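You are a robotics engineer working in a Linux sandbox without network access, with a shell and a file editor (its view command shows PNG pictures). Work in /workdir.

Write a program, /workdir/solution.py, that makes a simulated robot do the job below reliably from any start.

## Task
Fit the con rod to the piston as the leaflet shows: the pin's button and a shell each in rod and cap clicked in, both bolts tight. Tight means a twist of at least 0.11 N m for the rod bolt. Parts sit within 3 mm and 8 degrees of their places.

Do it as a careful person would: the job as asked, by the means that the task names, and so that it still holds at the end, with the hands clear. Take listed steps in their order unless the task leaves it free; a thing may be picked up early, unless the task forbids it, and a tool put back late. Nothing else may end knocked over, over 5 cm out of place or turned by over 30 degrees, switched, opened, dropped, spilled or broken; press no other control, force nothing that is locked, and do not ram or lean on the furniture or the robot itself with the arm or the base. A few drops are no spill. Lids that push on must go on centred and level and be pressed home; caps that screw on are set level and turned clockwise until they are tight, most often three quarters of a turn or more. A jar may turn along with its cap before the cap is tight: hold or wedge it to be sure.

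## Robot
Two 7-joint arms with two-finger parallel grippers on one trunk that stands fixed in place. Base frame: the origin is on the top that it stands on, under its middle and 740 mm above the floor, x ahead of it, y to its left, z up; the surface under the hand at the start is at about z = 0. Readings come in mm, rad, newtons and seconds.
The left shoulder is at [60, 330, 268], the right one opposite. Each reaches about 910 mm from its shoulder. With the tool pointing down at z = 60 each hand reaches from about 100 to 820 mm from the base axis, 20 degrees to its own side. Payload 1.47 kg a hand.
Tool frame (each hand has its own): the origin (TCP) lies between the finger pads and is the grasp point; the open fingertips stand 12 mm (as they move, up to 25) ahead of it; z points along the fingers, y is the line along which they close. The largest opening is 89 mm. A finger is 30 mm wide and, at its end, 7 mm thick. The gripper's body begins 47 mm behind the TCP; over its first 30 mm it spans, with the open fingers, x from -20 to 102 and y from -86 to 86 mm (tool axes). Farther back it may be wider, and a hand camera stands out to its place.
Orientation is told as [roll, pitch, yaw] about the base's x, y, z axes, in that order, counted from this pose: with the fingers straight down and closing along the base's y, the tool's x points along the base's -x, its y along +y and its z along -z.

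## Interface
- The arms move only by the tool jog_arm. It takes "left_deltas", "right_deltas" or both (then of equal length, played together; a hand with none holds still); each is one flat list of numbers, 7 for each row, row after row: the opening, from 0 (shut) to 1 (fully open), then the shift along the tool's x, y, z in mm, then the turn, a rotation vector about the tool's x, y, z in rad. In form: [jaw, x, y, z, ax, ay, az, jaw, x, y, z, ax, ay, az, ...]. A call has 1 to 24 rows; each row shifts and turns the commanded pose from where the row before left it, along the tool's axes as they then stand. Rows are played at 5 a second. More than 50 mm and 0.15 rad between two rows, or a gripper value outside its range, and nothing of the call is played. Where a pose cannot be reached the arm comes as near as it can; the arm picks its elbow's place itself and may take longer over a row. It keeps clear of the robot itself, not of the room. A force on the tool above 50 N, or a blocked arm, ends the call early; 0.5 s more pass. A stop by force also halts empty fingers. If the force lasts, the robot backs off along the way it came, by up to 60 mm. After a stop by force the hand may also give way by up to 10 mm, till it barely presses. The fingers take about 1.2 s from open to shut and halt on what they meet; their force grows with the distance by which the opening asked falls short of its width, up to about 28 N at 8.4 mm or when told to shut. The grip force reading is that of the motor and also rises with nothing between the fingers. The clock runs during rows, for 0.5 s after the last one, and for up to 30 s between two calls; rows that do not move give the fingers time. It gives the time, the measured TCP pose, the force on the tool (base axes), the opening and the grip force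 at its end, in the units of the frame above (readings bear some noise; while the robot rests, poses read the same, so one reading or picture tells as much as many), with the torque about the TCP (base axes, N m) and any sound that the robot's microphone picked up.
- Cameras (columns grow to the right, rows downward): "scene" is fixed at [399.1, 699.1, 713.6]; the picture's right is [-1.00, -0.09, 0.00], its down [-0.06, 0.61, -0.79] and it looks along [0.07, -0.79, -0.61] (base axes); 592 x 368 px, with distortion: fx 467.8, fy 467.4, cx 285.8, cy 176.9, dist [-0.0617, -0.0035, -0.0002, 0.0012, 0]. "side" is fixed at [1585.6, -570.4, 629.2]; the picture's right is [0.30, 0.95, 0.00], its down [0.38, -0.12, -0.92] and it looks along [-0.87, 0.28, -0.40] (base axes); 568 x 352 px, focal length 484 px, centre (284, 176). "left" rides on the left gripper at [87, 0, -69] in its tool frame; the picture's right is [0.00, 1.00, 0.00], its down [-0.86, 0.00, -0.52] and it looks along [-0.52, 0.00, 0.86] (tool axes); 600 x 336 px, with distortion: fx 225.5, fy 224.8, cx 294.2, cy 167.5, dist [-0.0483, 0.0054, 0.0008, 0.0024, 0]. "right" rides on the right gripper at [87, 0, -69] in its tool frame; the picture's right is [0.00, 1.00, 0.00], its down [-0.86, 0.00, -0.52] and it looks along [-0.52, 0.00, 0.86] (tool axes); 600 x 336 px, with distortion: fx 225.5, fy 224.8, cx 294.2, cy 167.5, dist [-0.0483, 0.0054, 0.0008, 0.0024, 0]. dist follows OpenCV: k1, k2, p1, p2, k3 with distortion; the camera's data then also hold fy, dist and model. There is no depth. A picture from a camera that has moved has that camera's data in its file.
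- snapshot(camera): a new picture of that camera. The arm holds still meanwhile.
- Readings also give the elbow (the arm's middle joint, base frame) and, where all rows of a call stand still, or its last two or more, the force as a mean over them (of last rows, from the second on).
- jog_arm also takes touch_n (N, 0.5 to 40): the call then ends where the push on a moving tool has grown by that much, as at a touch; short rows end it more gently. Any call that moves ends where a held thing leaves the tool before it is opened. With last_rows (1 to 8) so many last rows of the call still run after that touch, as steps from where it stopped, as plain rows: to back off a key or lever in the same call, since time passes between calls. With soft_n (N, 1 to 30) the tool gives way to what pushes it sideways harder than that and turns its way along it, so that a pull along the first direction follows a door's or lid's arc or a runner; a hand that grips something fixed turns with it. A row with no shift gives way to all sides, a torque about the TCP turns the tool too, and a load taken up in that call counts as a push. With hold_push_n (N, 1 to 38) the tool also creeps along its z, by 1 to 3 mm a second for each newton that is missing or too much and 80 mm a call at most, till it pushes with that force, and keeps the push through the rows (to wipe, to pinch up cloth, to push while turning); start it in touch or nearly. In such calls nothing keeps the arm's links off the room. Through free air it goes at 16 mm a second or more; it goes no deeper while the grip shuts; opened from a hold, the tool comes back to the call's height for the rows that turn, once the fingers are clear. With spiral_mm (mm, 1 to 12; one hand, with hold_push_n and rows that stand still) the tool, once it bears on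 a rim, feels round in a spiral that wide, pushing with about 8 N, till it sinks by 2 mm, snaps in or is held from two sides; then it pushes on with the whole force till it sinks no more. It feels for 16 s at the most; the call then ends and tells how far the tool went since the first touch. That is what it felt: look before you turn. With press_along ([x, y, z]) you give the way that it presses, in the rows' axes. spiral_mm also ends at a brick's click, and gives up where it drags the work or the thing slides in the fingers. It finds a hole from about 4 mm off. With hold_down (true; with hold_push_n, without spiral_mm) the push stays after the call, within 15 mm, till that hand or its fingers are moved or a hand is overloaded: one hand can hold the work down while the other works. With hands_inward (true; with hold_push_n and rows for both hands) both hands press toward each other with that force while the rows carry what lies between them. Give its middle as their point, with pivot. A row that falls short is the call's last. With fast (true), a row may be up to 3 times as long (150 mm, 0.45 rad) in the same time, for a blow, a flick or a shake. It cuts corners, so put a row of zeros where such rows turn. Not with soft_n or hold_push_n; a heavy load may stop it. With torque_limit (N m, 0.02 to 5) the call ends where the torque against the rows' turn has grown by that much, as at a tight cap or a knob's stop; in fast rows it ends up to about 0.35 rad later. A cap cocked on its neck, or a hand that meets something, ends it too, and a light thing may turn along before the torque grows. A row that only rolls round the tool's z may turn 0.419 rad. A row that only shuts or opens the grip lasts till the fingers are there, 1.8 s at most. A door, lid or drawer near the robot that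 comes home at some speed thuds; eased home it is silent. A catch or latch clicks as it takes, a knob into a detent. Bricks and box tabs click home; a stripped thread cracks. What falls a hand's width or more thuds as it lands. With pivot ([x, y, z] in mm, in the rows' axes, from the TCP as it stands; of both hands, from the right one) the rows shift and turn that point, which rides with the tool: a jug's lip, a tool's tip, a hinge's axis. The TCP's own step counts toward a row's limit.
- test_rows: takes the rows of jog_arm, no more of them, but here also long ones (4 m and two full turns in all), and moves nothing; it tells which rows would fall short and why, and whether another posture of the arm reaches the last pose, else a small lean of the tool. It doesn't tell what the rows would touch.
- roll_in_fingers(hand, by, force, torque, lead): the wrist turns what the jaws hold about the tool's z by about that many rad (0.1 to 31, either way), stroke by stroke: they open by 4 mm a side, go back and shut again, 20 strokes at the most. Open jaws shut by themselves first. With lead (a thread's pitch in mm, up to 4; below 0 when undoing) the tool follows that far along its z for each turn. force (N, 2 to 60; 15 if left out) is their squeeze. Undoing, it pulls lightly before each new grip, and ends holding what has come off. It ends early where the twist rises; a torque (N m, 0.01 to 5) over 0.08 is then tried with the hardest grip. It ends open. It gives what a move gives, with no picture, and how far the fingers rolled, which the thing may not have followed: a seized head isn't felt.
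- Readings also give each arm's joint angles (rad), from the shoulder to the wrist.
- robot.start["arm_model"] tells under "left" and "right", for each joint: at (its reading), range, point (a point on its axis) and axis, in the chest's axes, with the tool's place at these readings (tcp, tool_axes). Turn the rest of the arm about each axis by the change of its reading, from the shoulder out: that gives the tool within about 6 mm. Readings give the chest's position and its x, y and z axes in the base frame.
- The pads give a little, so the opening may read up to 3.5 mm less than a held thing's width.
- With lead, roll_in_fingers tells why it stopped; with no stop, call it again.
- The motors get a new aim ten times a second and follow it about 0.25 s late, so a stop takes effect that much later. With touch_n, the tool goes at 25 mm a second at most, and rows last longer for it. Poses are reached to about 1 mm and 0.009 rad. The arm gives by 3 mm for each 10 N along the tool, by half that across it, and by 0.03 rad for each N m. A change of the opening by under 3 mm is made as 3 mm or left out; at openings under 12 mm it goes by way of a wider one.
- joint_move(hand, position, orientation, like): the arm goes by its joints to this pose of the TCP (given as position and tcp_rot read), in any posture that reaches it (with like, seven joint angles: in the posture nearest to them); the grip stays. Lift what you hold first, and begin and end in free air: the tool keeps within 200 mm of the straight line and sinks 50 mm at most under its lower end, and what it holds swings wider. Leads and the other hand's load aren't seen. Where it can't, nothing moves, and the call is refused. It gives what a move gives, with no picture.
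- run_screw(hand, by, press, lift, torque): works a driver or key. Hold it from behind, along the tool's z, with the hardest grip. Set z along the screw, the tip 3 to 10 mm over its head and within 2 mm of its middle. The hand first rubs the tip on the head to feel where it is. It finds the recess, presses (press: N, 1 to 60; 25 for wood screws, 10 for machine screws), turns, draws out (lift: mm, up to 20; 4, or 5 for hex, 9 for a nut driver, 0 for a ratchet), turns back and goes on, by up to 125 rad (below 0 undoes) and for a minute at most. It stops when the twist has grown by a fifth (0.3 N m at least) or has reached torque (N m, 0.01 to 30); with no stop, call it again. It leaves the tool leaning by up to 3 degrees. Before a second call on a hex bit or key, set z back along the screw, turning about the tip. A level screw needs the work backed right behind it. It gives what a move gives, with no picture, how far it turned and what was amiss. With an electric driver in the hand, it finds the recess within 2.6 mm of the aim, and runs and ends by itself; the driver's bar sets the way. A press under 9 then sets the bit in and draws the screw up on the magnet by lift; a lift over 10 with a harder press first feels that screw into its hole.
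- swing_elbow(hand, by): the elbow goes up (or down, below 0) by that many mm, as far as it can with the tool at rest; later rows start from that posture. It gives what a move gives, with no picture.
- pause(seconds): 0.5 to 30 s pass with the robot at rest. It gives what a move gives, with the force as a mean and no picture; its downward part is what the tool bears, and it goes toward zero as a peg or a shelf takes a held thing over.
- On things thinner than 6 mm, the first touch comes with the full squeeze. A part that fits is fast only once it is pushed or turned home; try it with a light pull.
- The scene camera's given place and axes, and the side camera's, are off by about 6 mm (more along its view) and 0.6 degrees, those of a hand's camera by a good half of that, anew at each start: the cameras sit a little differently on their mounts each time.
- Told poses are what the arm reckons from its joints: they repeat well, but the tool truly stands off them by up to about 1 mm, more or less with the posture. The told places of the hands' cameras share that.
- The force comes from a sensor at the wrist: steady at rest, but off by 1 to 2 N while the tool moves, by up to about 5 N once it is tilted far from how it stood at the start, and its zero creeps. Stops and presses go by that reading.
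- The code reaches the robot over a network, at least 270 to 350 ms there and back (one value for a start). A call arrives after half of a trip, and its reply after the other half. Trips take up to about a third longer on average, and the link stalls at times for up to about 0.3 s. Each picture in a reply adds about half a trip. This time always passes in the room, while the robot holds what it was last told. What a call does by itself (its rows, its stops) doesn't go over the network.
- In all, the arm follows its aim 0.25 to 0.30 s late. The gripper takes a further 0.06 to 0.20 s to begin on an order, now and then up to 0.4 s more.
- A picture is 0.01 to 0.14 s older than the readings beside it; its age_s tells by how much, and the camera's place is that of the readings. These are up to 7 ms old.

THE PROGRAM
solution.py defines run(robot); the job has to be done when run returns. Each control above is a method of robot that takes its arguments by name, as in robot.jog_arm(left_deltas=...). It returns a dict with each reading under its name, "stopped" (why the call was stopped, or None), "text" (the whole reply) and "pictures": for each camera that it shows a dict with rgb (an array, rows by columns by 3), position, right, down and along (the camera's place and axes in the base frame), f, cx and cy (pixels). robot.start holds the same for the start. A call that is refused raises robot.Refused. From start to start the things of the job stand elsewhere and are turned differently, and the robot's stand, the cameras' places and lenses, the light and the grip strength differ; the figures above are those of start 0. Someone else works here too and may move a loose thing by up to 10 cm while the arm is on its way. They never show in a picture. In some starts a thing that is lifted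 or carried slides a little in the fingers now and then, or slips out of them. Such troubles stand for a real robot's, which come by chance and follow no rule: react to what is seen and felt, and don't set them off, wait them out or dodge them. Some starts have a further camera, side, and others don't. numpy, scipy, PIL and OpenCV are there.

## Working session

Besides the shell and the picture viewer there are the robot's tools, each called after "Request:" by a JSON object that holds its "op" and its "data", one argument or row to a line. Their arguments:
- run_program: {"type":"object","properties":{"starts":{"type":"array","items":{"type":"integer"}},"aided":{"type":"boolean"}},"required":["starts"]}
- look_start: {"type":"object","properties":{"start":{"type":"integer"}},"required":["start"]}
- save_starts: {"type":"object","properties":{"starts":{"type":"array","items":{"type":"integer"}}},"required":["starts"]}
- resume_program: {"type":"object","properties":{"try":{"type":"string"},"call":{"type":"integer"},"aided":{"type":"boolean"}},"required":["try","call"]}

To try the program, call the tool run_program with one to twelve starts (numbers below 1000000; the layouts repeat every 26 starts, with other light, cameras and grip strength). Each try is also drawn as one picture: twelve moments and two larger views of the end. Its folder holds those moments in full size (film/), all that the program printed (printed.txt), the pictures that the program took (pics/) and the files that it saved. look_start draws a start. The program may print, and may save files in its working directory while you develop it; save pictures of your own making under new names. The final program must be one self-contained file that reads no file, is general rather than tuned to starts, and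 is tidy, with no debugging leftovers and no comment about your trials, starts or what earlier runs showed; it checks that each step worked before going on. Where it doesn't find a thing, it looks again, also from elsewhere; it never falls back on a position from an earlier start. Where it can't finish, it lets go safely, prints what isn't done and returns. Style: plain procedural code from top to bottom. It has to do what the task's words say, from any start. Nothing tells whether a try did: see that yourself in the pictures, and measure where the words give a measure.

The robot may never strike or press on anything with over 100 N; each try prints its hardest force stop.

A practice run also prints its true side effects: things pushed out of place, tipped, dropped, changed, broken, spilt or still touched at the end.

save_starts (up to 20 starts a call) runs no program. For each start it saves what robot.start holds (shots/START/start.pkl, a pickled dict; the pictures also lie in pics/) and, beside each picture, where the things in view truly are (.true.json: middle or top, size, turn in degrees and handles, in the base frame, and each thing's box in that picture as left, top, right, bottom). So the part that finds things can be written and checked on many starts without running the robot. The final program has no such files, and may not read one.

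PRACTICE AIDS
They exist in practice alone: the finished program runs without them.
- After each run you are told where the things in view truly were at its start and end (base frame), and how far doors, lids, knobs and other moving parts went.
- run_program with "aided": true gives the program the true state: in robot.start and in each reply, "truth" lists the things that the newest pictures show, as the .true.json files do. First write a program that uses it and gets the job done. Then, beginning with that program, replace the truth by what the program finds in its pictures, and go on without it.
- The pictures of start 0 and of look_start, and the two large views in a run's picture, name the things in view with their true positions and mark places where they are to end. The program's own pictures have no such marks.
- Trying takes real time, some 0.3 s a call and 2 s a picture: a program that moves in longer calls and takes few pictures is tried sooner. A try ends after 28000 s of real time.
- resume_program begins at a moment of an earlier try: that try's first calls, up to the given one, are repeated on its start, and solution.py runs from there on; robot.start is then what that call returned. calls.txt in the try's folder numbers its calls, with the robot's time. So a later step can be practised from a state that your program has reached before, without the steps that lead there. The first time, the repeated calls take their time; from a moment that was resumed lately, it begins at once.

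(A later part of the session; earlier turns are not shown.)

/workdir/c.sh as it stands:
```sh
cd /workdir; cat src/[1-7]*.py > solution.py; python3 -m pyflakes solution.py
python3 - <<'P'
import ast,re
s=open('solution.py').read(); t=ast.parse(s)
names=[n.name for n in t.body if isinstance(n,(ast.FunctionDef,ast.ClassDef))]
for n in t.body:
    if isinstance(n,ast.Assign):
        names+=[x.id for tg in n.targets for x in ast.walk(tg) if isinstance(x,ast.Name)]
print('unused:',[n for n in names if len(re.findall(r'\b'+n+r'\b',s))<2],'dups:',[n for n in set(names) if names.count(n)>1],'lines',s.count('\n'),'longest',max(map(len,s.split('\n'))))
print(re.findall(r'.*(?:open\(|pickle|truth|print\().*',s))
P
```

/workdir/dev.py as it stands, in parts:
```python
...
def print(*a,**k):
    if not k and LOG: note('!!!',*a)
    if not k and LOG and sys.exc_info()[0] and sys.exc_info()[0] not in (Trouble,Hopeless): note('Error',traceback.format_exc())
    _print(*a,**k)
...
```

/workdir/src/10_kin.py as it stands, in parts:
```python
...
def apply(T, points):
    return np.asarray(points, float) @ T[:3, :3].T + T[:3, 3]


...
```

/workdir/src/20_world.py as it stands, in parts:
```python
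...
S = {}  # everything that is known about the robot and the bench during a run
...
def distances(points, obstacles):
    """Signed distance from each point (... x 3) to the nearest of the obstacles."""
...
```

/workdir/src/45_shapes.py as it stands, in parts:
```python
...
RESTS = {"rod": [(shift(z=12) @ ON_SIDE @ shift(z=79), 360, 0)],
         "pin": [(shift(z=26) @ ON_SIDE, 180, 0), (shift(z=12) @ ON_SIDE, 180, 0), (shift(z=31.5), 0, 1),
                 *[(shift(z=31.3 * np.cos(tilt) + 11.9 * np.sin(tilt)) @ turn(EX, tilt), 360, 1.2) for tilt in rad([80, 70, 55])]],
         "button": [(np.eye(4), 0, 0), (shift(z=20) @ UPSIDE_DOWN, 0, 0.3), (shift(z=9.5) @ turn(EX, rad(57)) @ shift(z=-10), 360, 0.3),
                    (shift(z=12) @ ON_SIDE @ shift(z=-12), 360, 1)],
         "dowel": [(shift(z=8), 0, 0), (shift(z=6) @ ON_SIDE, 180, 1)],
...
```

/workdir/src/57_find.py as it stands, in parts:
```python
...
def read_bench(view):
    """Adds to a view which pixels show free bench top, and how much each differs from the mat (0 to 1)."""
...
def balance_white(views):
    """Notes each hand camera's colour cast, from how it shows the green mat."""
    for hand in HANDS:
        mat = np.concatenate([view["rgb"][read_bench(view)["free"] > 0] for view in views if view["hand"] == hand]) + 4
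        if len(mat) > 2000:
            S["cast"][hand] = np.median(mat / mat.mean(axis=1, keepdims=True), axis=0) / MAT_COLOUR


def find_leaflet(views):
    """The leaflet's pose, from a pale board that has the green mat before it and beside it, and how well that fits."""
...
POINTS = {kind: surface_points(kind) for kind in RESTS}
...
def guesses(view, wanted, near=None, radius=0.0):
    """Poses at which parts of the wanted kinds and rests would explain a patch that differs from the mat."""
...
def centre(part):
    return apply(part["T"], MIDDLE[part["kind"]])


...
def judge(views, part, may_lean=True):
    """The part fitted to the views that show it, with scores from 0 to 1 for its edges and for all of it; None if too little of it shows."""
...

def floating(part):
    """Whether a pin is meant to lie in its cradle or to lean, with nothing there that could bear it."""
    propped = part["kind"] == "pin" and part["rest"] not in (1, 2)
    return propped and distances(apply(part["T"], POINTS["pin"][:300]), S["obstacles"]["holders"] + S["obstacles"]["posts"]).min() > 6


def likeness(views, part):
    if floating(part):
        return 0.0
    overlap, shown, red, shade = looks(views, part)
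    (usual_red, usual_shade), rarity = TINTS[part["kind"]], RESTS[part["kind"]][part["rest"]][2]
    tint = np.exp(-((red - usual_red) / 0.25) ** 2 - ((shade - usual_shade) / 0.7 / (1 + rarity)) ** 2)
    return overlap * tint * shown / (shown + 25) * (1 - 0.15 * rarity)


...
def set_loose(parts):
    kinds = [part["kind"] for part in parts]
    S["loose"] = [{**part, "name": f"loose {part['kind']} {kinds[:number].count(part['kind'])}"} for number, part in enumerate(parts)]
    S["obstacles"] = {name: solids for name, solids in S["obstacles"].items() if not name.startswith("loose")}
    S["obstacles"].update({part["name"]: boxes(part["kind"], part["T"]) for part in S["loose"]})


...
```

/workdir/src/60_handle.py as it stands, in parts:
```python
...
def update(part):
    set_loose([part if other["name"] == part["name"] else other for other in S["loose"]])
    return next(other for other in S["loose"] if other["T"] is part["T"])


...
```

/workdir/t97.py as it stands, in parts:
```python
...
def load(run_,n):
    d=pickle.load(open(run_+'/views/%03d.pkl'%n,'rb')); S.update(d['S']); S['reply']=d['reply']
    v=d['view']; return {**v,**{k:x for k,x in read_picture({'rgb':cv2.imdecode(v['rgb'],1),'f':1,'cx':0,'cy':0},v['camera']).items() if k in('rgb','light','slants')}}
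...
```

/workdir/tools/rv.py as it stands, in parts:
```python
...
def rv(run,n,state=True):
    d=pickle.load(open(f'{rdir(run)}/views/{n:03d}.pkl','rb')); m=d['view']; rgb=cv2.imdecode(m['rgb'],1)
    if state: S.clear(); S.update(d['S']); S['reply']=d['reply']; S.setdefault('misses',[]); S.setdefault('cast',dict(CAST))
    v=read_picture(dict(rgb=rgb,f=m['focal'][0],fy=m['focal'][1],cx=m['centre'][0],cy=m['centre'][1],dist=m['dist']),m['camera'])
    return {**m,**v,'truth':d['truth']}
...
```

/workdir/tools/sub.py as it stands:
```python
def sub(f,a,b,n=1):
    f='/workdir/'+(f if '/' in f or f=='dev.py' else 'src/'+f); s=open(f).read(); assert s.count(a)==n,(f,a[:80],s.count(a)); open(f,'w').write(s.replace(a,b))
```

```bash
cd /workdir && ls runs | tail -30; ls tools; cat tools/rv.py | head -40; time python3 $(ls t102.py tools/t102.py 2>/dev/null) 060_start317
```

```text
076_start360
077_start375
077_start377
077_start379
077_start380
077_start381
077_start382
077_start383
077_start384
077_start385
077_start386
077_start387
077_start389
078_start375
079_start390
079_start391
079_start392
079_start393
079_start394
079_start395
079_start396
079_start397
079_start398
079_start399
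079_start400
079_start401
080_start395
080_start396
080_start397
081_start396
cams.py
carry.py
carve.py
carve2.py
diag.py
dry.py
dry9.py
dryall.sh
ev.sh
falls.py
lg.sh
lib.py
meas.py
mont.py
prep.py
res.py
rv.py
scene.py
slides.py
strip.py
sub.py
t1.py
t10.py
t11.py
t12.py
t13.py
t14.py
t15.py
t16.py
t17.py
t18.py
t19.py
t2.py
t20.py
t21.py
t22.py
t23.py
t24.py
t25.py
t26.py
t27.py
t3.py
t30.py
t31.py
t4.py
t40.py
t41.py
t42.py
t43.py
t44.py
t45.py
t46.py
t47.py
t48.py
t49.py
t5.py
t50.py
t51.py
t52.py
t53.py
t54.py
t55.py
t56.py
t57.py
t6.py
t60.py
t61.py
t62.py
t63.py
t64.py
t65.py
t66.py
t67.py
t68.py
t69.py
t7.py
t70.py
t71.py
t72.py
t73.py
t74.py
t75.py
t76.py
t77.py
t78.py
t79.py
t8.py
t80.py
t81.py
t82.py
t83.py
t84.py
t85.py
t86.py
t87.py
t88.py
t9.py
t90.py
t91.py
t92.py
tl.py
vw.py
import pickle,json,sys,os,glob,time
exec(open('/workdir/tools/lib.py').read().replace('[1-5]*','[1-7]*').replace('src/',os.environ.get('SRC','src')+'/'))
def rdir(run): return f"/workdir/runs/{run}" if os.path.isdir(f"/workdir/runs/{run}") else sorted(glob.glob(f"/workdir/runs/{run}*"))[0]
def rv(run,n,state=True):
    d=pickle.load(open(f'{rdir(run)}/views/{n:03d}.pkl','rb')); m=d['view']; rgb=cv2.imdecode(m['rgb'],1)
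    if state: S.clear(); S.update(d['S']); S['reply']=d['reply']; S.setdefault('misses',[]); S.setdefault('cast',dict(CAST))
    v=read_picture(dict(rgb=rgb,f=m['focal'][0],fy=m['focal'][1],cx=m['centre'][0],cy=m['centre'][1],dist=m['dist']),m['camera'])
    return {**m,**v,'truth':d['truth']}
def old(run,name,gap):
    r=rdir(run); d=pickle.load(open(r+'/end.pkl','rb')); S.update(d['S']); S['reply']=d['reply']
    p=json.load(open(f'{r}/pics/{name}.json')); p['rgb']=cv2.imread(f'{r}/pics/{name}.png')[:,:,::-1]; h=name.split('_')[1]
    tool=told_camera(p)@inv(S['told mount'][h]); v=read_picture(p,tool@S['mount'][h])
    v.update(hand=h,tool=tool,gap=gap,gripper=placed(tool,finger_prisms(gap)+knuckle_prisms(gap)),arms=np.zeros((0,4))); return v
CAST={}
317 0 {} leaf 4 0.0 bol0:45 bol0:42 bri0:33 but0:52 cap0:39 cop0:47 dow0:29 dow0:15 pin0:29 rod0:29
317 1 {'l': [1.0099999904632568, 1.0, 0.9900000095367432], 'r': [0.9100000262260437, 0.9900000095367432, 1.0800000429153442]} leaf 4 0.0 bol0:50 bol0:48 bri0:42 but0:54 cap0:48 cop0:47 dow0:31 dow0:20 pin1:19! rod0:39
real	0m28.059s
user	0m32.911s
sys	0m0.431s
```

```bash
cd /workdir && cat > t103.py <<'P'
exec(open('/workdir/tools/rv.py').read())
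run='060_start317'
st=pickle.load(open(f'runs/{run}/step0.pkl','rb')); L=open(f'runs/{run}/log.txt').read().split('\n'); end=next(i for i,l in enumerate(L) if l.startswith('===== 0'))
ns=[int(x.split()[0]) for x in L[:end] if 'snapshot' in x]
for on in (0,1):
    views=[rv(run,n) for n in ns]
    tr=[t for v in views for t in v['truth'] or [] if 'pin' in t['name']]
    print({t['name']:t['centre'] for t in tr})
    S.clear(); S.update(st['S']); S['reply']=st['reply']; S['cast']={}; set_loose([]); S['fitted'].pop('leaflet',None)
    for v in views: v['camera']=v['tool']@S['mount'][v['hand']]
    views=[v for v in views if not 30<v['gap']<60]
    if on: balance_white(views)
    T,score=find_leaflet(views); S['fitted']['leaflet']='leaflet',T
    views=[read_bench(v) for v in views]
    wanted=[('pin',r) for r,(_,_,ra) in enumerate(RESTS['pin']) if ra<1]
    for i,v in enumerate(views):
        for g in guesses(v,wanted):
            j=judge(views,g)
            print(on,i,v['hand'],g['rest'],centre(g).round(),'ov %.2f like %.2f'%(g['overlap'],likeness(views,g)),j and (centre(j).round(),round(j['score'],2),round(j['edges'],2)))
P
python3 t103.py
```

```text
{'gudgeon pin': [312.0, 0.0, 26.0], 'pin button': [272.0, -98.0, 10.0]}
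0 0 left 0 [ 198. -150.   26.] ov 0.34 like 0.00 (array([ 199., -150.,   26.]), 0.0, 0.14)
0 0 left 1 [ 199. -153.   12.] ov 0.36 like 0.04 (array([ 203., -149.,   11.]), np.float64(0.01), 0.21)
0 0 left 0 [219. -28.  26.] ov 0.52 like 0.00 (array([218., -27.,  26.]), 0.0, 0.06)
0 0 left 1 [220. -26.  12.] ov 0.53 like 0.16 (array([220., -27.,  12.]), np.float64(0.01), 0.06)
0 0 left 0 [202. 120.  26.] ov 0.36 like 0.00 (array([203., 118.,  26.]), 0.0, 0.13)
0 0 left 1 [201. 129.  12.] ov 0.37 like 0.04 (array([204., 129.,  12.]), np.float64(0.01), 0.21)
0 0 left 0 [ 284. -112.   26.] ov 0.45 like 0.00 (array([ 284., -110.,   26.]), 0.0, 0.15)
0 0 left 1 [ 288. -111.   12.] ov 0.45 like 0.35 (array([ 289., -112.,   12.]), np.float64(0.07), 0.19)
0 0 left 0 [312.   0.  26.] ov 0.75 like 0.57 (array([311.,  -0.,  26.]), np.float64(0.29), 0.51)
0 0 left 1 [316.   2.  12.] ov 0.75 like 0.47 (array([316.,  -4.,  12.]), np.float64(0.09), 0.23)
0 0 left 0 [ 335. -308.   26.] ov 0.74 like 0.00 (array([ 336., -310.,   26.]), 0.0, 0.16)
0 0 left 1 [ 338. -315.   12.] ov 0.75 like 0.29 (array([ 339., -320.,   12.]), np.float64(0.1), 0.33)
0 0 left 0 [ 390. -397.   26.] ov 0.74 like 0.00 (array([ 392., -396.,   25.]), 0.0, 0.18)
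0 0 left 1 [ 395. -408.   12.] ov 0.75 like 0.17 (array([ 395., -412.,   11.]), np.float64(0.05), 0.29)
0 0 left 0 [501. -85.  26.] ov 0.55 like 0.00 (array([501., -83.,  26.]), 0.0, 0.22)
0 0 left 1 [511. -88.  12.] ov 0.57 like 0.38 (array([512., -85.,  12.]), np.float64(0.11), 0.28)
0 0 left 0 [ 594. -185.   26.] ov 0.70 like 0.00 (array([ 598., -184.,   26.]), 0.0, 0.24)
0 0 left 1 [ 606. -189.   12.] ov 0.68 like 0.25 (array([ 609., -190.,   12.]), np.float64(0.1), 0.36)
0 1 right 0 [ 348. -326.   26.] ov 0.73 like 0.00 (array([ 352., -326.,   26.]), 0.0, 0.22)
0 1 right 1 [ 345. -322.   12.] ov 0.73 like 0.31 (array([ 345., -321.,   12.]), np.float64(0.1), 0.32)
0 1 right 0 [ 392. -412.   26.] ov 0.79 like 0.00 (array([ 395., -414.,   26.]), 0.0, 0.24)
0 1 right 1 [ 390. -408.   12.] ov 0.79 like 0.18 (array([ 388., -406.,   11.]), np.float64(0.05), 0.3)
0 1 right 0 [504. -95.  26.] ov 0.53 like 0.00 (array([504., -95.,  26.]), 0.0, 0.2)
0 1 right 1 [510. -82.  12.] ov 0.56 like 0.38 (array([512., -81.,  12.]), np.float64(0.13), 0.33)
0 1 right 0 [ 599. -203.   26.] ov 0.68 like 0.00 (array([ 604., -199.,   26.]), 0.0, 0.21)
0 1 right 1 [ 606. -195.   12.] ov 0.66 like 0.23 (array([ 610., -191.,   12.]), np.float64(0.1), 0.36)
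0 2 left 0 [ 203. -142.   26.] ov 0.35 like 0.00 (array([ 203., -142.,   26.]), 0.0, 0.17)
0 2 left 1 [ 197. -149.   12.] ov 0.38 like 0.04 (array([ 202., -148.,   11.]), np.float64(0.01), 0.2)
0 2 left 0 [202. 131.  26.] ov 0.32 like 0.00 (array([202., 130.,  26.]), 0.0, 0.16)
0 2 left 1 [204. 132.  12.] ov 0.34 like 0.04 (array([205., 131.,  11.]), np.float64(0.01), 0.21)
0 2 left 0 [274. -24.  26.] ov 0.67 like 0.00 (array([272., -28.,  26.]), 0.0, 0.1)
0 2 left 1 [317.  -2.  12.] ov 0.67 like 0.41 (array([318.,  -7.,  12.]), np.float64(0.09), 0.3)
0 2 left 0 [281. -28.  26.] ov 0.57 like 0.24 (array([281., -29.,  26.]), np.float64(0.02), 0.1)
0 2 left 1 [282. -32.  12.] ov 0.60 like 0.24 (array([283., -31.,  12.]), np.float64(0.03), 0.11)
0 2 left 0 [ 335. -300.   26.] ov 0.76 like 0.00 (array([ 333., -298.,   26.]), 0.0, 0.17)
0 2 left 1 [ 337. -312.   12.] ov 0.75 like 0.25 (array([ 336., -319.,   12.]), np.float64(0.1), 0.31)
0 2 left 0 [ 389. -391.   26.] ov 0.75 like 0.00 (array([ 390., -392.,   26.]), 0.0, 0.17)
0 2 left 1 [ 394. -406.   12.] ov 0.76 like 0.17 (array([ 388., -406.,    7.]), np.float64(0.06), 0.35)
0 3 right 0 [ 613. -197.   26.] ov 0.70 like 0.00 (array([ 614., -197.,   26.]), 0.0, 0.32)
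0 3 right 1 [ 610. -192.   12.] ov 0.70 like 0.27 (array([ 610., -191.,   12.]), np.float64(0.1), 0.36)
0 3 right 0 [ 394. -401.   26.] ov 0.62 like 0.00 (array([ 385., -406.,   24.]), 0.0, 0.28)
0 3 right 1 [ 384. -403.   12.] ov 0.64 like 0.13 (array([ 384., -403.,   12.]), np.float64(0.04), 0.29)
0 3 right 0 [510. -98.  26.] ov 0.35 like 0.00 (array([512., -99.,  26.]), 0.0, 0.18)
0 3 right 1 [501. -92.  12.] ov 0.36 like 0.26 (array([501., -92.,  12.]), np.float64(0.05), 0.19)
0 4 right 0 [ 390. -412.   26.] ov 0.76 like 0.00 (array([ 391., -411.,   26.]), 0.0, 0.22)
0 4 right 1 [ 388. -407.   12.] ov 0.78 like 0.17 (array([ 386., -405.,   11.]), np.float64(0.05), 0.32)
0 4 right 0 [ 354. -331.   26.] ov 0.68 like 0.00 (array([ 353., -328.,   26.]), 0.0, 0.23)
0 4 right 1 [ 331. -319.   12.] ov 0.68 like 0.28 (array([ 332., -319.,   12.]), np.float64(0.09), 0.29)
0 4 right 0 [ 213. -177.   26.] ov 0.32 like 0.00 (array([ 212., -178.,   26.]), 0.0, 0.11)
0 4 right 1 [ 203. -164.   12.] ov 0.33 like 0.03 (array([ 203., -162.,   12.]), np.float64(0.01), 0.16)
0 4 right 0 [ 290. -132.   26.] ov 0.41 like 0.17 (array([ 288., -136.,   26.]), np.float64(0.03), 0.2)
0 4 right 1 [ 283. -116.   12.] ov 0.42 like 0.36 (array([ 283., -117.,   12.]), np.float64(0.08), 0.24)
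0 5 right 0 [ 222. -153.   26.] ov 0.31 like 0.00 (array([ 220., -152.,   26.]), 0.0, 0.15)
0 5 right 1 [ 211. -155.   12.] ov 0.33 like 0.03 (array([ 208., -152.,   11.]), np.float64(0.01), 0.2)
0 5 right 0 [215. 119.  26.] ov 0.31 like 0.00 (array([214., 116.,  26.]), 0.0, 0.19)
0 5 right 1 [209. 123.  12.] ov 0.33 like 0.04 (array([208., 121.,  12.]), np.float64(0.01), 0.21)
0 5 right 0 [ 283. -118.   26.] ov 0.41 like 0.28 (array([ 282., -118.,   26.]), np.float64(0.07), 0.22)
0 5 right 1 [ 270. -119.   12.] ov 0.43 like 0.28 (array([ 272., -120.,   12.]), np.float64(0.06), 0.21)
0 5 right 0 [312.  -2.  26.] ov 0.63 like 0.56 (array([314.,  -4.,  26.]), np.float64(0.16), 0.32)
0 5 right 1 [308.   4.  12.] ov 0.64 like 0.45 (array([308.,   3.,  12.]), np.float64(0.12), 0.27)
0 5 right 0 [ 341. -311.   26.] ov 0.72 like 0.00 (array([ 340., -312.,   26.]), 0.0, 0.19)
0 5 right 1 [ 337. -317.   12.] ov 0.71 like 0.29 (array([ 338., -320.,   12.]), np.float64(0.1), 0.32)
0 5 right 0 [ 397. -394.   26.] ov 0.67 like 0.00 (array([ 393., -395.,   26.]), 0.0, 0.18)
0 5 right 1 [ 397. -406.   12.] ov 0.70 like 0.16 (array([ 395., -412.,    8.]), np.float64(0.05), 0.31)
0 5 right 0 [512. -91.  26.] ov 0.56 like 0.00 (array([512., -94.,  26.]), 0.0, 0.21)
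0 5 right 1 [514. -89.  12.] ov 0.59 like 0.38 (array([513., -94.,  12.]), np.float64(0.11), 0.3)
0 5 right 0 [ 605. -190.   26.] ov 0.69 like 0.00 (array([ 606., -189.,   25.]), 0.0, 0.31)
0 5 right 1 [ 610. -192.   12.] ov 0.69 like 0.27 (array([ 610., -191.,   12.]), np.float64(0.1), 0.37)
0 6 right 0 [ 205. -165.   26.] ov 0.30 like 0.00 (array([ 204., -167.,   26.]), 0.0, 0.13)
0 6 right 1 [ 200. -163.   12.] ov 0.33 like 0.03 (array([ 198., -163.,   12.]), np.float64(0.01), 0.25)
0 6 right 0 [205. 103.  26.] ov 0.33 like 0.00 (array([207., 103.,  26.]), 0.0, 0.14)
0 6 right 1 [205. 126.  12.] ov 0.35 like 0.04 (array([204., 129.,  12.]), np.float64(0.01), 0.19)
0 6 right 0 [ 283. -124.   26.] ov 0.36 like 0.25 (array([ 283., -118.,   26.]), np.float64(0.06), 0.2)
0 6 right 1 [ 284. -117.   12.] ov 0.37 like 0.35 (array([ 285., -117.,   12.]), np.float64(0.08), 0.23)
0 6 right 0 [311.  -2.  26.] ov 0.62 like 0.56 (array([311.,  -1.,  26.]), np.float64(0.29), 0.51)
0 6 right 1 [313.   9.  12.] ov 0.63 like 0.42 (array([314.,  10.,  12.]), np.float64(0.14), 0.33)
0 6 right 0 [ 343. -321.   26.] ov 0.71 like 0.00 (array([ 345., -324.,   25.]), 0.0, 0.24)
0 6 right 1 [ 349. -321.   12.] ov 0.71 like 0.31 (array([ 349., -321.,   12.]), np.float64(0.1), 0.33)
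0 6 right 0 [ 386. -406.   26.] ov 0.77 like 0.00 (array([ 385., -406.,   26.]), 0.0, 0.24)
0 6 right 1 [ 392. -410.   12.] ov 0.77 like 0.19 (array([ 394., -411.,    8.]), np.float64(0.05), 0.31)
0 7 right 0 [ 207. -155.   26.] ov 0.31 like 0.00 (array([ 205., -158.,   26.]), 0.0, 0.17)
0 7 right 1 [ 203. -153.   12.] ov 0.32 like 0.04 (array([ 205., -150.,   11.]), np.float64(0.01), 0.21)
0 7 right 0 [292. -23.  26.] ov 0.47 like 0.40 (array([296., -22.,  26.]), np.float64(0.08), 0.19)
0 7 right 1 [289. -20.  12.] ov 0.48 like 0.36 (array([291., -19.,  12.]), np.float64(0.06), 0.17)
0 7 right 0 [291. -45.  26.] ov 0.46 like 0.00 (array([294., -43.,  26.]), 0.0, 0.14)
0 7 right 1 [286. -41.  12.] ov 0.47 like 0.25 (array([287., -39.,  12.]), np.float64(0.03), 0.13)
0 7 right 0 [294. -21.  26.] ov 0.47 like 0.42 (array([299., -24.,  27.]), np.float64(0.07), 0.19)
0 7 right 1 [290. -19.  12.] ov 0.47 like 0.36 (array([291., -19.,  12.]), np.float64(0.06), 0.17)
{'gudgeon pin': [312.0, 0.0, 26.0], 'pin button': [272.0, -98.0, 10.0]}
1 0 left 0 [ 198. -150.   26.] ov 0.34 like 0.00 (array([ 199., -150.,   26.]), 0.0, 0.14)
1 0 left 1 [ 199. -153.   12.] ov 0.35 like 0.05 (array([ 203., -149.,   11.]), np.float64(0.01), 0.21)
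1 0 left 0 [220. -26.  26.] ov 0.47 like 0.00 (array([222., -24.,  26.]), 0.0, 0.08)
1 0 left 1 [220. -26.  12.] ov 0.49 like 0.20 (array([220., -24.,  12.]), np.float64(0.01), 0.06)
1 0 left 0 [202. 120.  26.] ov 0.35 like 0.00 (array([203., 118.,  26.]), 0.0, 0.14)
1 0 left 1 [201. 129.  12.] ov 0.37 like 0.05 (array([203., 129.,  12.]), np.float64(0.01), 0.2)
1 0 left 0 [ 287. -111.   26.] ov 0.44 like 0.00 (array([ 284., -108.,   26.]), 0.0, 0.16)
1 0 left 1 [ 288. -111.   12.] ov 0.44 like 0.40 (array([ 289., -113.,   12.]), np.float64(0.08), 0.19)
1 0 left 0 [313.   1.  26.] ov 0.74 like 0.63 (array([314.,  -3.,  26.]), np.float64(0.18), 0.33)
1 0 left 1 [314.   1.  12.] ov 0.75 like 0.51 (array([311.,  -1.,  12.]), np.float64(0.2), 0.38)
1 0 left 0 [ 335. -308.   26.] ov 0.74 like 0.00 (array([ 335., -310.,   26.]), 0.0, 0.17)
1 0 left 1 [ 338. -315.   12.] ov 0.75 like 0.35 (array([ 338., -320.,   12.]), np.float64(0.12), 0.33)
1 0 left 0 [ 390. -397.   26.] ov 0.73 like 0.00 (array([ 392., -396.,   25.]), 0.0, 0.18)
1 0 left 1 [ 395. -408.   12.] ov 0.75 like 0.12 (array([ 395., -412.,   12.]), np.float64(0.03), 0.28)
1 0 left 0 [503. -84.  26.] ov 0.54 like 0.00 (array([505., -83.,  26.]), 0.0, 0.19)
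1 0 left 1 [511. -86.  12.] ov 0.55 like 0.53 (array([512., -85.,  12.]), np.float64(0.15), 0.28)
1 0 left 0 [ 594. -185.   26.] ov 0.69 like 0.00 (array([ 597., -184.,   26.]), 0.0, 0.24)
1 0 left 1 [ 606. -189.   12.] ov 0.68 like 0.33 (array([ 609., -190.,   12.]), np.float64(0.13), 0.36)
1 1 right 0 [ 348. -326.   26.] ov 0.80 like 0.00 (array([ 352., -326.,   26.]), 0.0, 0.23)
1 1 right 1 [ 346. -322.   12.] ov 0.80 like 0.37 (array([ 346., -321.,   12.]), np.float64(0.12), 0.32)
1 1 right 0 [ 391. -411.   26.] ov 0.79 like 0.00 (array([ 395., -414.,   26.]), 0.0, 0.24)
1 1 right 1 [ 393. -410.   12.] ov 0.79 like 0.12 (array([ 389., -406.,    7.]), np.float64(0.04), 0.36)
1 1 right 0 [504. -95.  26.] ov 0.61 like 0.00 (array([506., -96.,  26.]), 0.0, 0.2)
1 1 right 1 [510. -84.  12.] ov 0.63 like 0.52 (array([512., -81.,  12.]), np.float64(0.17), 0.32)
1 1 right 0 [ 657. -276.   26.] ov 0.71 like 0.00 (array([ 655., -278.,   26.]), 0.0, 0.22)
1 1 right 1 [ 669. -269.   12.] ov 0.70 like 0.45 (array([ 666., -268.,   12.]), np.float64(0.09), 0.21)
1 2 left 0 [ 201. -140.   26.] ov 0.35 like 0.00 (array([ 202., -142.,   26.]), 0.0, 0.16)
1 2 left 1 [ 198. -151.   12.] ov 0.38 like 0.05 (array([ 202., -149.,   11.]), np.float64(0.01), 0.2)
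1 2 left 0 [204. 128.  26.] ov 0.31 like 0.00 (array([202., 129.,  26.]), 0.0, 0.17)
1 2 left 1 [204. 130.  12.] ov 0.33 like 0.05 (array([204., 129.,  12.]), np.float64(0.01), 0.2)
1 2 left 0 [311.  -0.  26.] ov 0.66 like 0.64 (array([311.,  -0.,  26.]), np.float64(0.33), 0.51)
1 2 left 1 [316.  -4.  12.] ov 0.67 like 0.43 (array([318.,  -7.,  12.]), np.float64(0.1), 0.31)
1 2 left 0 [279. -29.  26.] ov 0.52 like 0.34 (array([279., -30.,  26.]), np.float64(0.04), 0.11)
1 2 left 1 [281. -32.  12.] ov 0.55 like 0.33 (array([283., -31.,  12.]), np.float64(0.04), 0.11)
1 2 left 0 [ 335. -299.   26.] ov 0.76 like 0.00 (array([ 333., -298.,   26.]), 0.0, 0.17)
1 2 left 1 [ 337. -312.   12.] ov 0.75 like 0.31 (array([ 338., -319.,   12.]), np.float64(0.12), 0.32)
1 2 left 0 [ 389. -390.   26.] ov 0.75 like 0.00 (array([ 390., -392.,   26.]), 0.0, 0.17)
1 2 left 1 [ 393. -406.   12.] ov 0.76 like 0.12 (array([ 388., -405.,    8.]), np.float64(0.03), 0.35)
1 3 right 0 [ 647. -409.   26.] ov 0.62 like 0.00 (array([ 646., -409.,   26.]), 0.0, 0.08)
1 3 right 1 [ 646. -410.   12.] ov 0.62 like 0.18 (array([ 645., -410.,   12.]), np.float64(0.01), 0.08)
1 3 right 0 [ 612. -198.   26.] ov 0.76 like 0.00 (array([ 613., -196.,   26.]), 0.0, 0.33)
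1 3 right 1 [ 609. -190.   12.] ov 0.75 like 0.34 (array([ 610., -190.,   12.]), np.float64(0.13), 0.37)
1 3 right 0 [ 394. -402.   26.] ov 0.64 like 0.00 (array([ 385., -405.,   24.]), 0.0, 0.28)
1 3 right 1 [ 382. -404.   12.] ov 0.66 like 0.08 (array([ 386., -404.,   11.]), np.float64(0.03), 0.31)
1 3 right 0 [ 503. -114.   26.] ov 0.41 like 0.00 (array([ 503., -112.,   26.]), 0.0, 0.08)
1 3 right 1 [ 497. -105.   12.] ov 0.42 like 0.25 (array([ 496., -107.,   12.]), np.float64(0.03), 0.15)
1 4 right 0 [ 393. -412.   26.] ov 0.76 like 0.00 (array([ 395., -414.,   26.]), 0.0, 0.24)
1 4 right 1 [ 388. -406.   12.] ov 0.77 like 0.11 (array([ 387., -405.,   12.]), np.float64(0.03), 0.32)
1 4 right 0 [ 336. -326.   26.] ov 0.74 like 0.00 (array([ 338., -325.,   26.]), 0.0, 0.2)
1 4 right 1 [ 353. -324.   12.] ov 0.73 like 0.38 (array([ 352., -322.,   12.]), np.float64(0.13), 0.35)
1 4 right 0 [ 212. -176.   26.] ov 0.33 like 0.00 (array([ 212., -177.,   26.]), 0.0, 0.12)
1 4 right 1 [ 203. -164.   12.] ov 0.35 like 0.05 (array([ 202., -164.,   12.]), np.float64(0.01), 0.23)
1 4 right 0 [ 293. -127.   26.] ov 0.45 like 0.25 (array([ 293., -126.,   26.]), np.float64(0.04), 0.14)
1 4 right 1 [ 286. -114.   12.] ov 0.46 like 0.41 (array([ 285., -116.,   11.]), np.float64(0.09), 0.22)
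1 5 right 0 [ 222. -153.   26.] ov 0.34 like 0.00 (array([ 220., -152.,   26.]), 0.0, 0.15)
1 5 right 1 [ 211. -155.   12.] ov 0.36 like 0.04 (array([ 209., -153.,   11.]), np.float64(0.01), 0.2)
1 5 right 0 [216. 117.  26.] ov 0.33 like 0.00 (array([215., 115.,  26.]), 0.0, 0.15)
1 5 right 1 [210. 123.  12.] ov 0.36 like 0.05 (array([208., 121.,  12.]), np.float64(0.01), 0.21)
1 5 right 0 [312.   0.  26.] ov 0.67 like 0.63 (array([314.,  -3.,  26.]), np.float64(0.18), 0.33)
1 5 right 1 [309.   5.  12.] ov 0.67 like 0.51 (array([307.,   4.,  12.]), np.float64(0.18), 0.36)
1 5 right 0 [296. -43.  26.] ov 0.59 like 0.00 (array([297., -44.,  26.]), 0.0, 0.14)
1 5 right 1 [295. -45.  12.] ov 0.60 like 0.38 (array([295., -44.,  12.]), np.float64(0.04), 0.12)
1 5 right 0 [ 343. -310.   26.] ov 0.77 like 0.00 (array([ 346., -310.,   26.]), 0.0, 0.22)
1 5 right 1 [ 337. -317.   12.] ov 0.78 like 0.36 (array([ 338., -320.,   12.]), np.float64(0.12), 0.32)
1 5 right 0 [ 399. -396.   26.] ov 0.69 like 0.00 (array([ 394., -396.,   26.]), 0.0, 0.18)
1 5 right 1 [ 395. -404.   12.] ov 0.71 like 0.12 (array([ 387., -405.,    9.]), np.float64(0.03), 0.35)
1 5 right 0 [512. -90.  26.] ov 0.69 like 0.00 (array([509., -93.,  26.]), 0.0, 0.2)
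1 5 right 1 [513. -88.  12.] ov 0.73 like 0.52 (array([513., -85.,  12.]), np.float64(0.15), 0.29)
1 5 right 0 [ 606. -192.   26.] ov 0.75 like 0.00 (array([ 609., -192.,   26.]), 0.0, 0.34)
1 5 right 1 [ 610. -193.   12.] ov 0.73 like 0.35 (array([ 611., -191.,   12.]), np.float64(0.13), 0.35)
1 6 right 0 [ 202. -165.   26.] ov 0.31 like 0.00 (array([ 201., -167.,   26.]), 0.0, 0.14)
1 6 right 1 [ 200. -163.   12.] ov 0.33 like 0.05 (array([ 198., -163.,   12.]), np.float64(0.01), 0.25)
1 6 right 0 [205. 103.  26.] ov 0.35 like 0.00 (array([205., 103.,  26.]), 0.0, 0.13)
1 6 right 1 [203. 124.  12.] ov 0.37 like 0.05 (array([204., 127.,  12.]), np.float64(0.01), 0.18)
1 6 right 0 [ 284. -124.   26.] ov 0.40 like 0.29 (array([ 283., -119.,   26.]), np.float64(0.07), 0.2)
1 6 right 1 [ 284. -116.   12.] ov 0.41 like 0.39 (array([ 285., -117.,   11.]), np.float64(0.09), 0.22)
1 6 right 0 [311.  -3.  26.] ov 0.69 like 0.61 (array([313.,  -1.,  22.]), np.float64(0.23), 0.38)
1 6 right 1 [313.   9.  12.] ov 0.70 like 0.50 (array([313.,  10.,  12.]), np.float64(0.17), 0.34)
1 6 right 0 [ 346. -321.   26.] ov 0.79 like 0.00 (array([ 345., -324.,   25.]), 0.0, 0.25)
1 6 right 1 [ 339. -319.   12.] ov 0.79 like 0.38 (array([ 339., -320.,   12.]), np.float64(0.13), 0.33)
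1 6 right 0 [ 386. -406.   26.] ov 0.76 like 0.00 (array([ 385., -406.,   26.]), 0.0, 0.25)
1 6 right 1 [ 392. -410.   12.] ov 0.76 like 0.12 (array([ 395., -412.,   11.]), np.float64(0.03), 0.28)
1 7 right 0 [ 208. -156.   26.] ov 0.32 like 0.00 (array([ 208., -157.,   26.]), 0.0, 0.14)
1 7 right 1 [ 205. -155.   12.] ov 0.34 like 0.05 (array([ 205., -152.,    7.]), np.float64(0.02), 0.31)
1 7 right 0 [289. -43.  26.] ov 0.71 like 0.00 (array([291., -41.,  26.]), 0.0, 0.14)
1 7 right 1 [288. -42.  12.] ov 0.71 like 0.39 (array([289., -41.,  12.]), np.float64(0.05), 0.13)
1 7 right 0 [294. -47.  26.] ov 0.68 like 0.00 (array([297., -44.,  26.]), 0.0, 0.15)
1 7 right 1 [289. -43.  12.] ov 0.69 like 0.36 (array([292., -41.,  12.]), np.float64(0.05), 0.13)
```

```bash
cd /workdir && python3 - <<'P'
exec(open('tools/sub.py').read())
sub('57_find.py','''def floating(part):
    """Whether a pin is meant to lie in its cradle or to lean, with nothing there that could bear it."""
    propped = part["kind"] == "pin" and part["rest"] not in (1, 2)
    return propped and distances(apply(part["T"], POINTS["pin"][:300]), S["obstacles"]["holders"] + S["obstacles"]["posts"]).min() > 6
''','''def impossible(part):
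    """Whether a pin is meant to lie on the bench where its cradle stands, or to lie higher with nothing there that could bear it."""
    if part["kind"] != "pin":
        return False
    if part["rest"] in (1, 2):
        return distances(centre(part), S["obstacles"]["holders"][:1]) < 0
    return distances(apply(part["T"], POINTS["pin"][:300]), S["obstacles"]["holders"] + S["obstacles"]["posts"]).min() > 6
''')
sub('57_find.py','if floating(part):','if impossible(part):')
P
grep -n "floating" src/*.py dev.py tools/dry*.py; grep -n "pin" src/45_shapes.py; time python3 t102.py 060_start317 081_start396 077_start380
```

```text
6:# The fixture's x runs through its posts and its y along the piston's bore, the way the pin goes in.
69:          "pin": [tube(-31.3, 31.3, 11.9, 6.3)], "button": [tube(0, 12, 5.5), tube(12, 20, 11.9)], "dowel": [tube(-8, 8, 6, 4)],
78:         "pin": [(shift(z=26) @ ON_SIDE, 180, 0), (shift(z=12) @ ON_SIDE, 180, 0), (shift(z=31.5), 0, 1),
87:TINTS = {"rod": (0, -0.3), "cap": (0, -0.4), "lined cap": (0, -0.25), "pin": (0, 0.15), "button": (0, 0.4), "dowel": (-0.12, -0.45),
317 0 {} leaf 4 0.0 bol0:45 bol0:42 bri0:33 but0:52 cap0:39 cop0:47 dow0:29 dow0:15 pin0:29 rod0:29
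317 1 {'l': [1.0099999904632568, 1.0, 0.9900000095367432], 'r': [0.9100000262260437, 0.9900000095367432, 1.0800000429153442]} leaf 4 0.0 bol0:49 bol0:48 bri0:42 but0:54 cap0:48 cop0:47 dow0:32 dow0:20 pin0:18 rod0:39Traceback (most recent call last):
  File "/workdir/t102.py", line 4, in <module>
    st=pickle.load(open(f'runs/{run}/step0.pkl','rb')); L=open(f'runs/{run}/log.txt').read().split('\n'); end=next(i for i,l in enumerate(L) if l.startswith('===== 0'))
                   ~~~~^^^^^^^^^^^^^^^^^^^^^^^^^^^^^^
FileNotFoundError: [Errno 2] No such file or directory: 'runs/081_start396/step0.pkl'

real	0m26.897s
user	0m31.285s
sys	0m0.352s
```

```bash
cd /workdir && sh c.sh 2>/dev/null && cp solution.py v/clean_082.py && rm -rf src_bak_080 && cp -r src src_bak_082
```

```text
unused: [] dups: [] lines 2478 longest 171
['            print("a view is left out:", trouble)', '            print(f"{name}: {trouble}; trying again")', '                print(f"clearing the {hand} hand: {trouble}")', '        print("The rod is fitted to the piston.")', '        print(f"Stopped: {trouble}. Not done:", ", ".join(step[0] for step in STEPS[done:]))']
```

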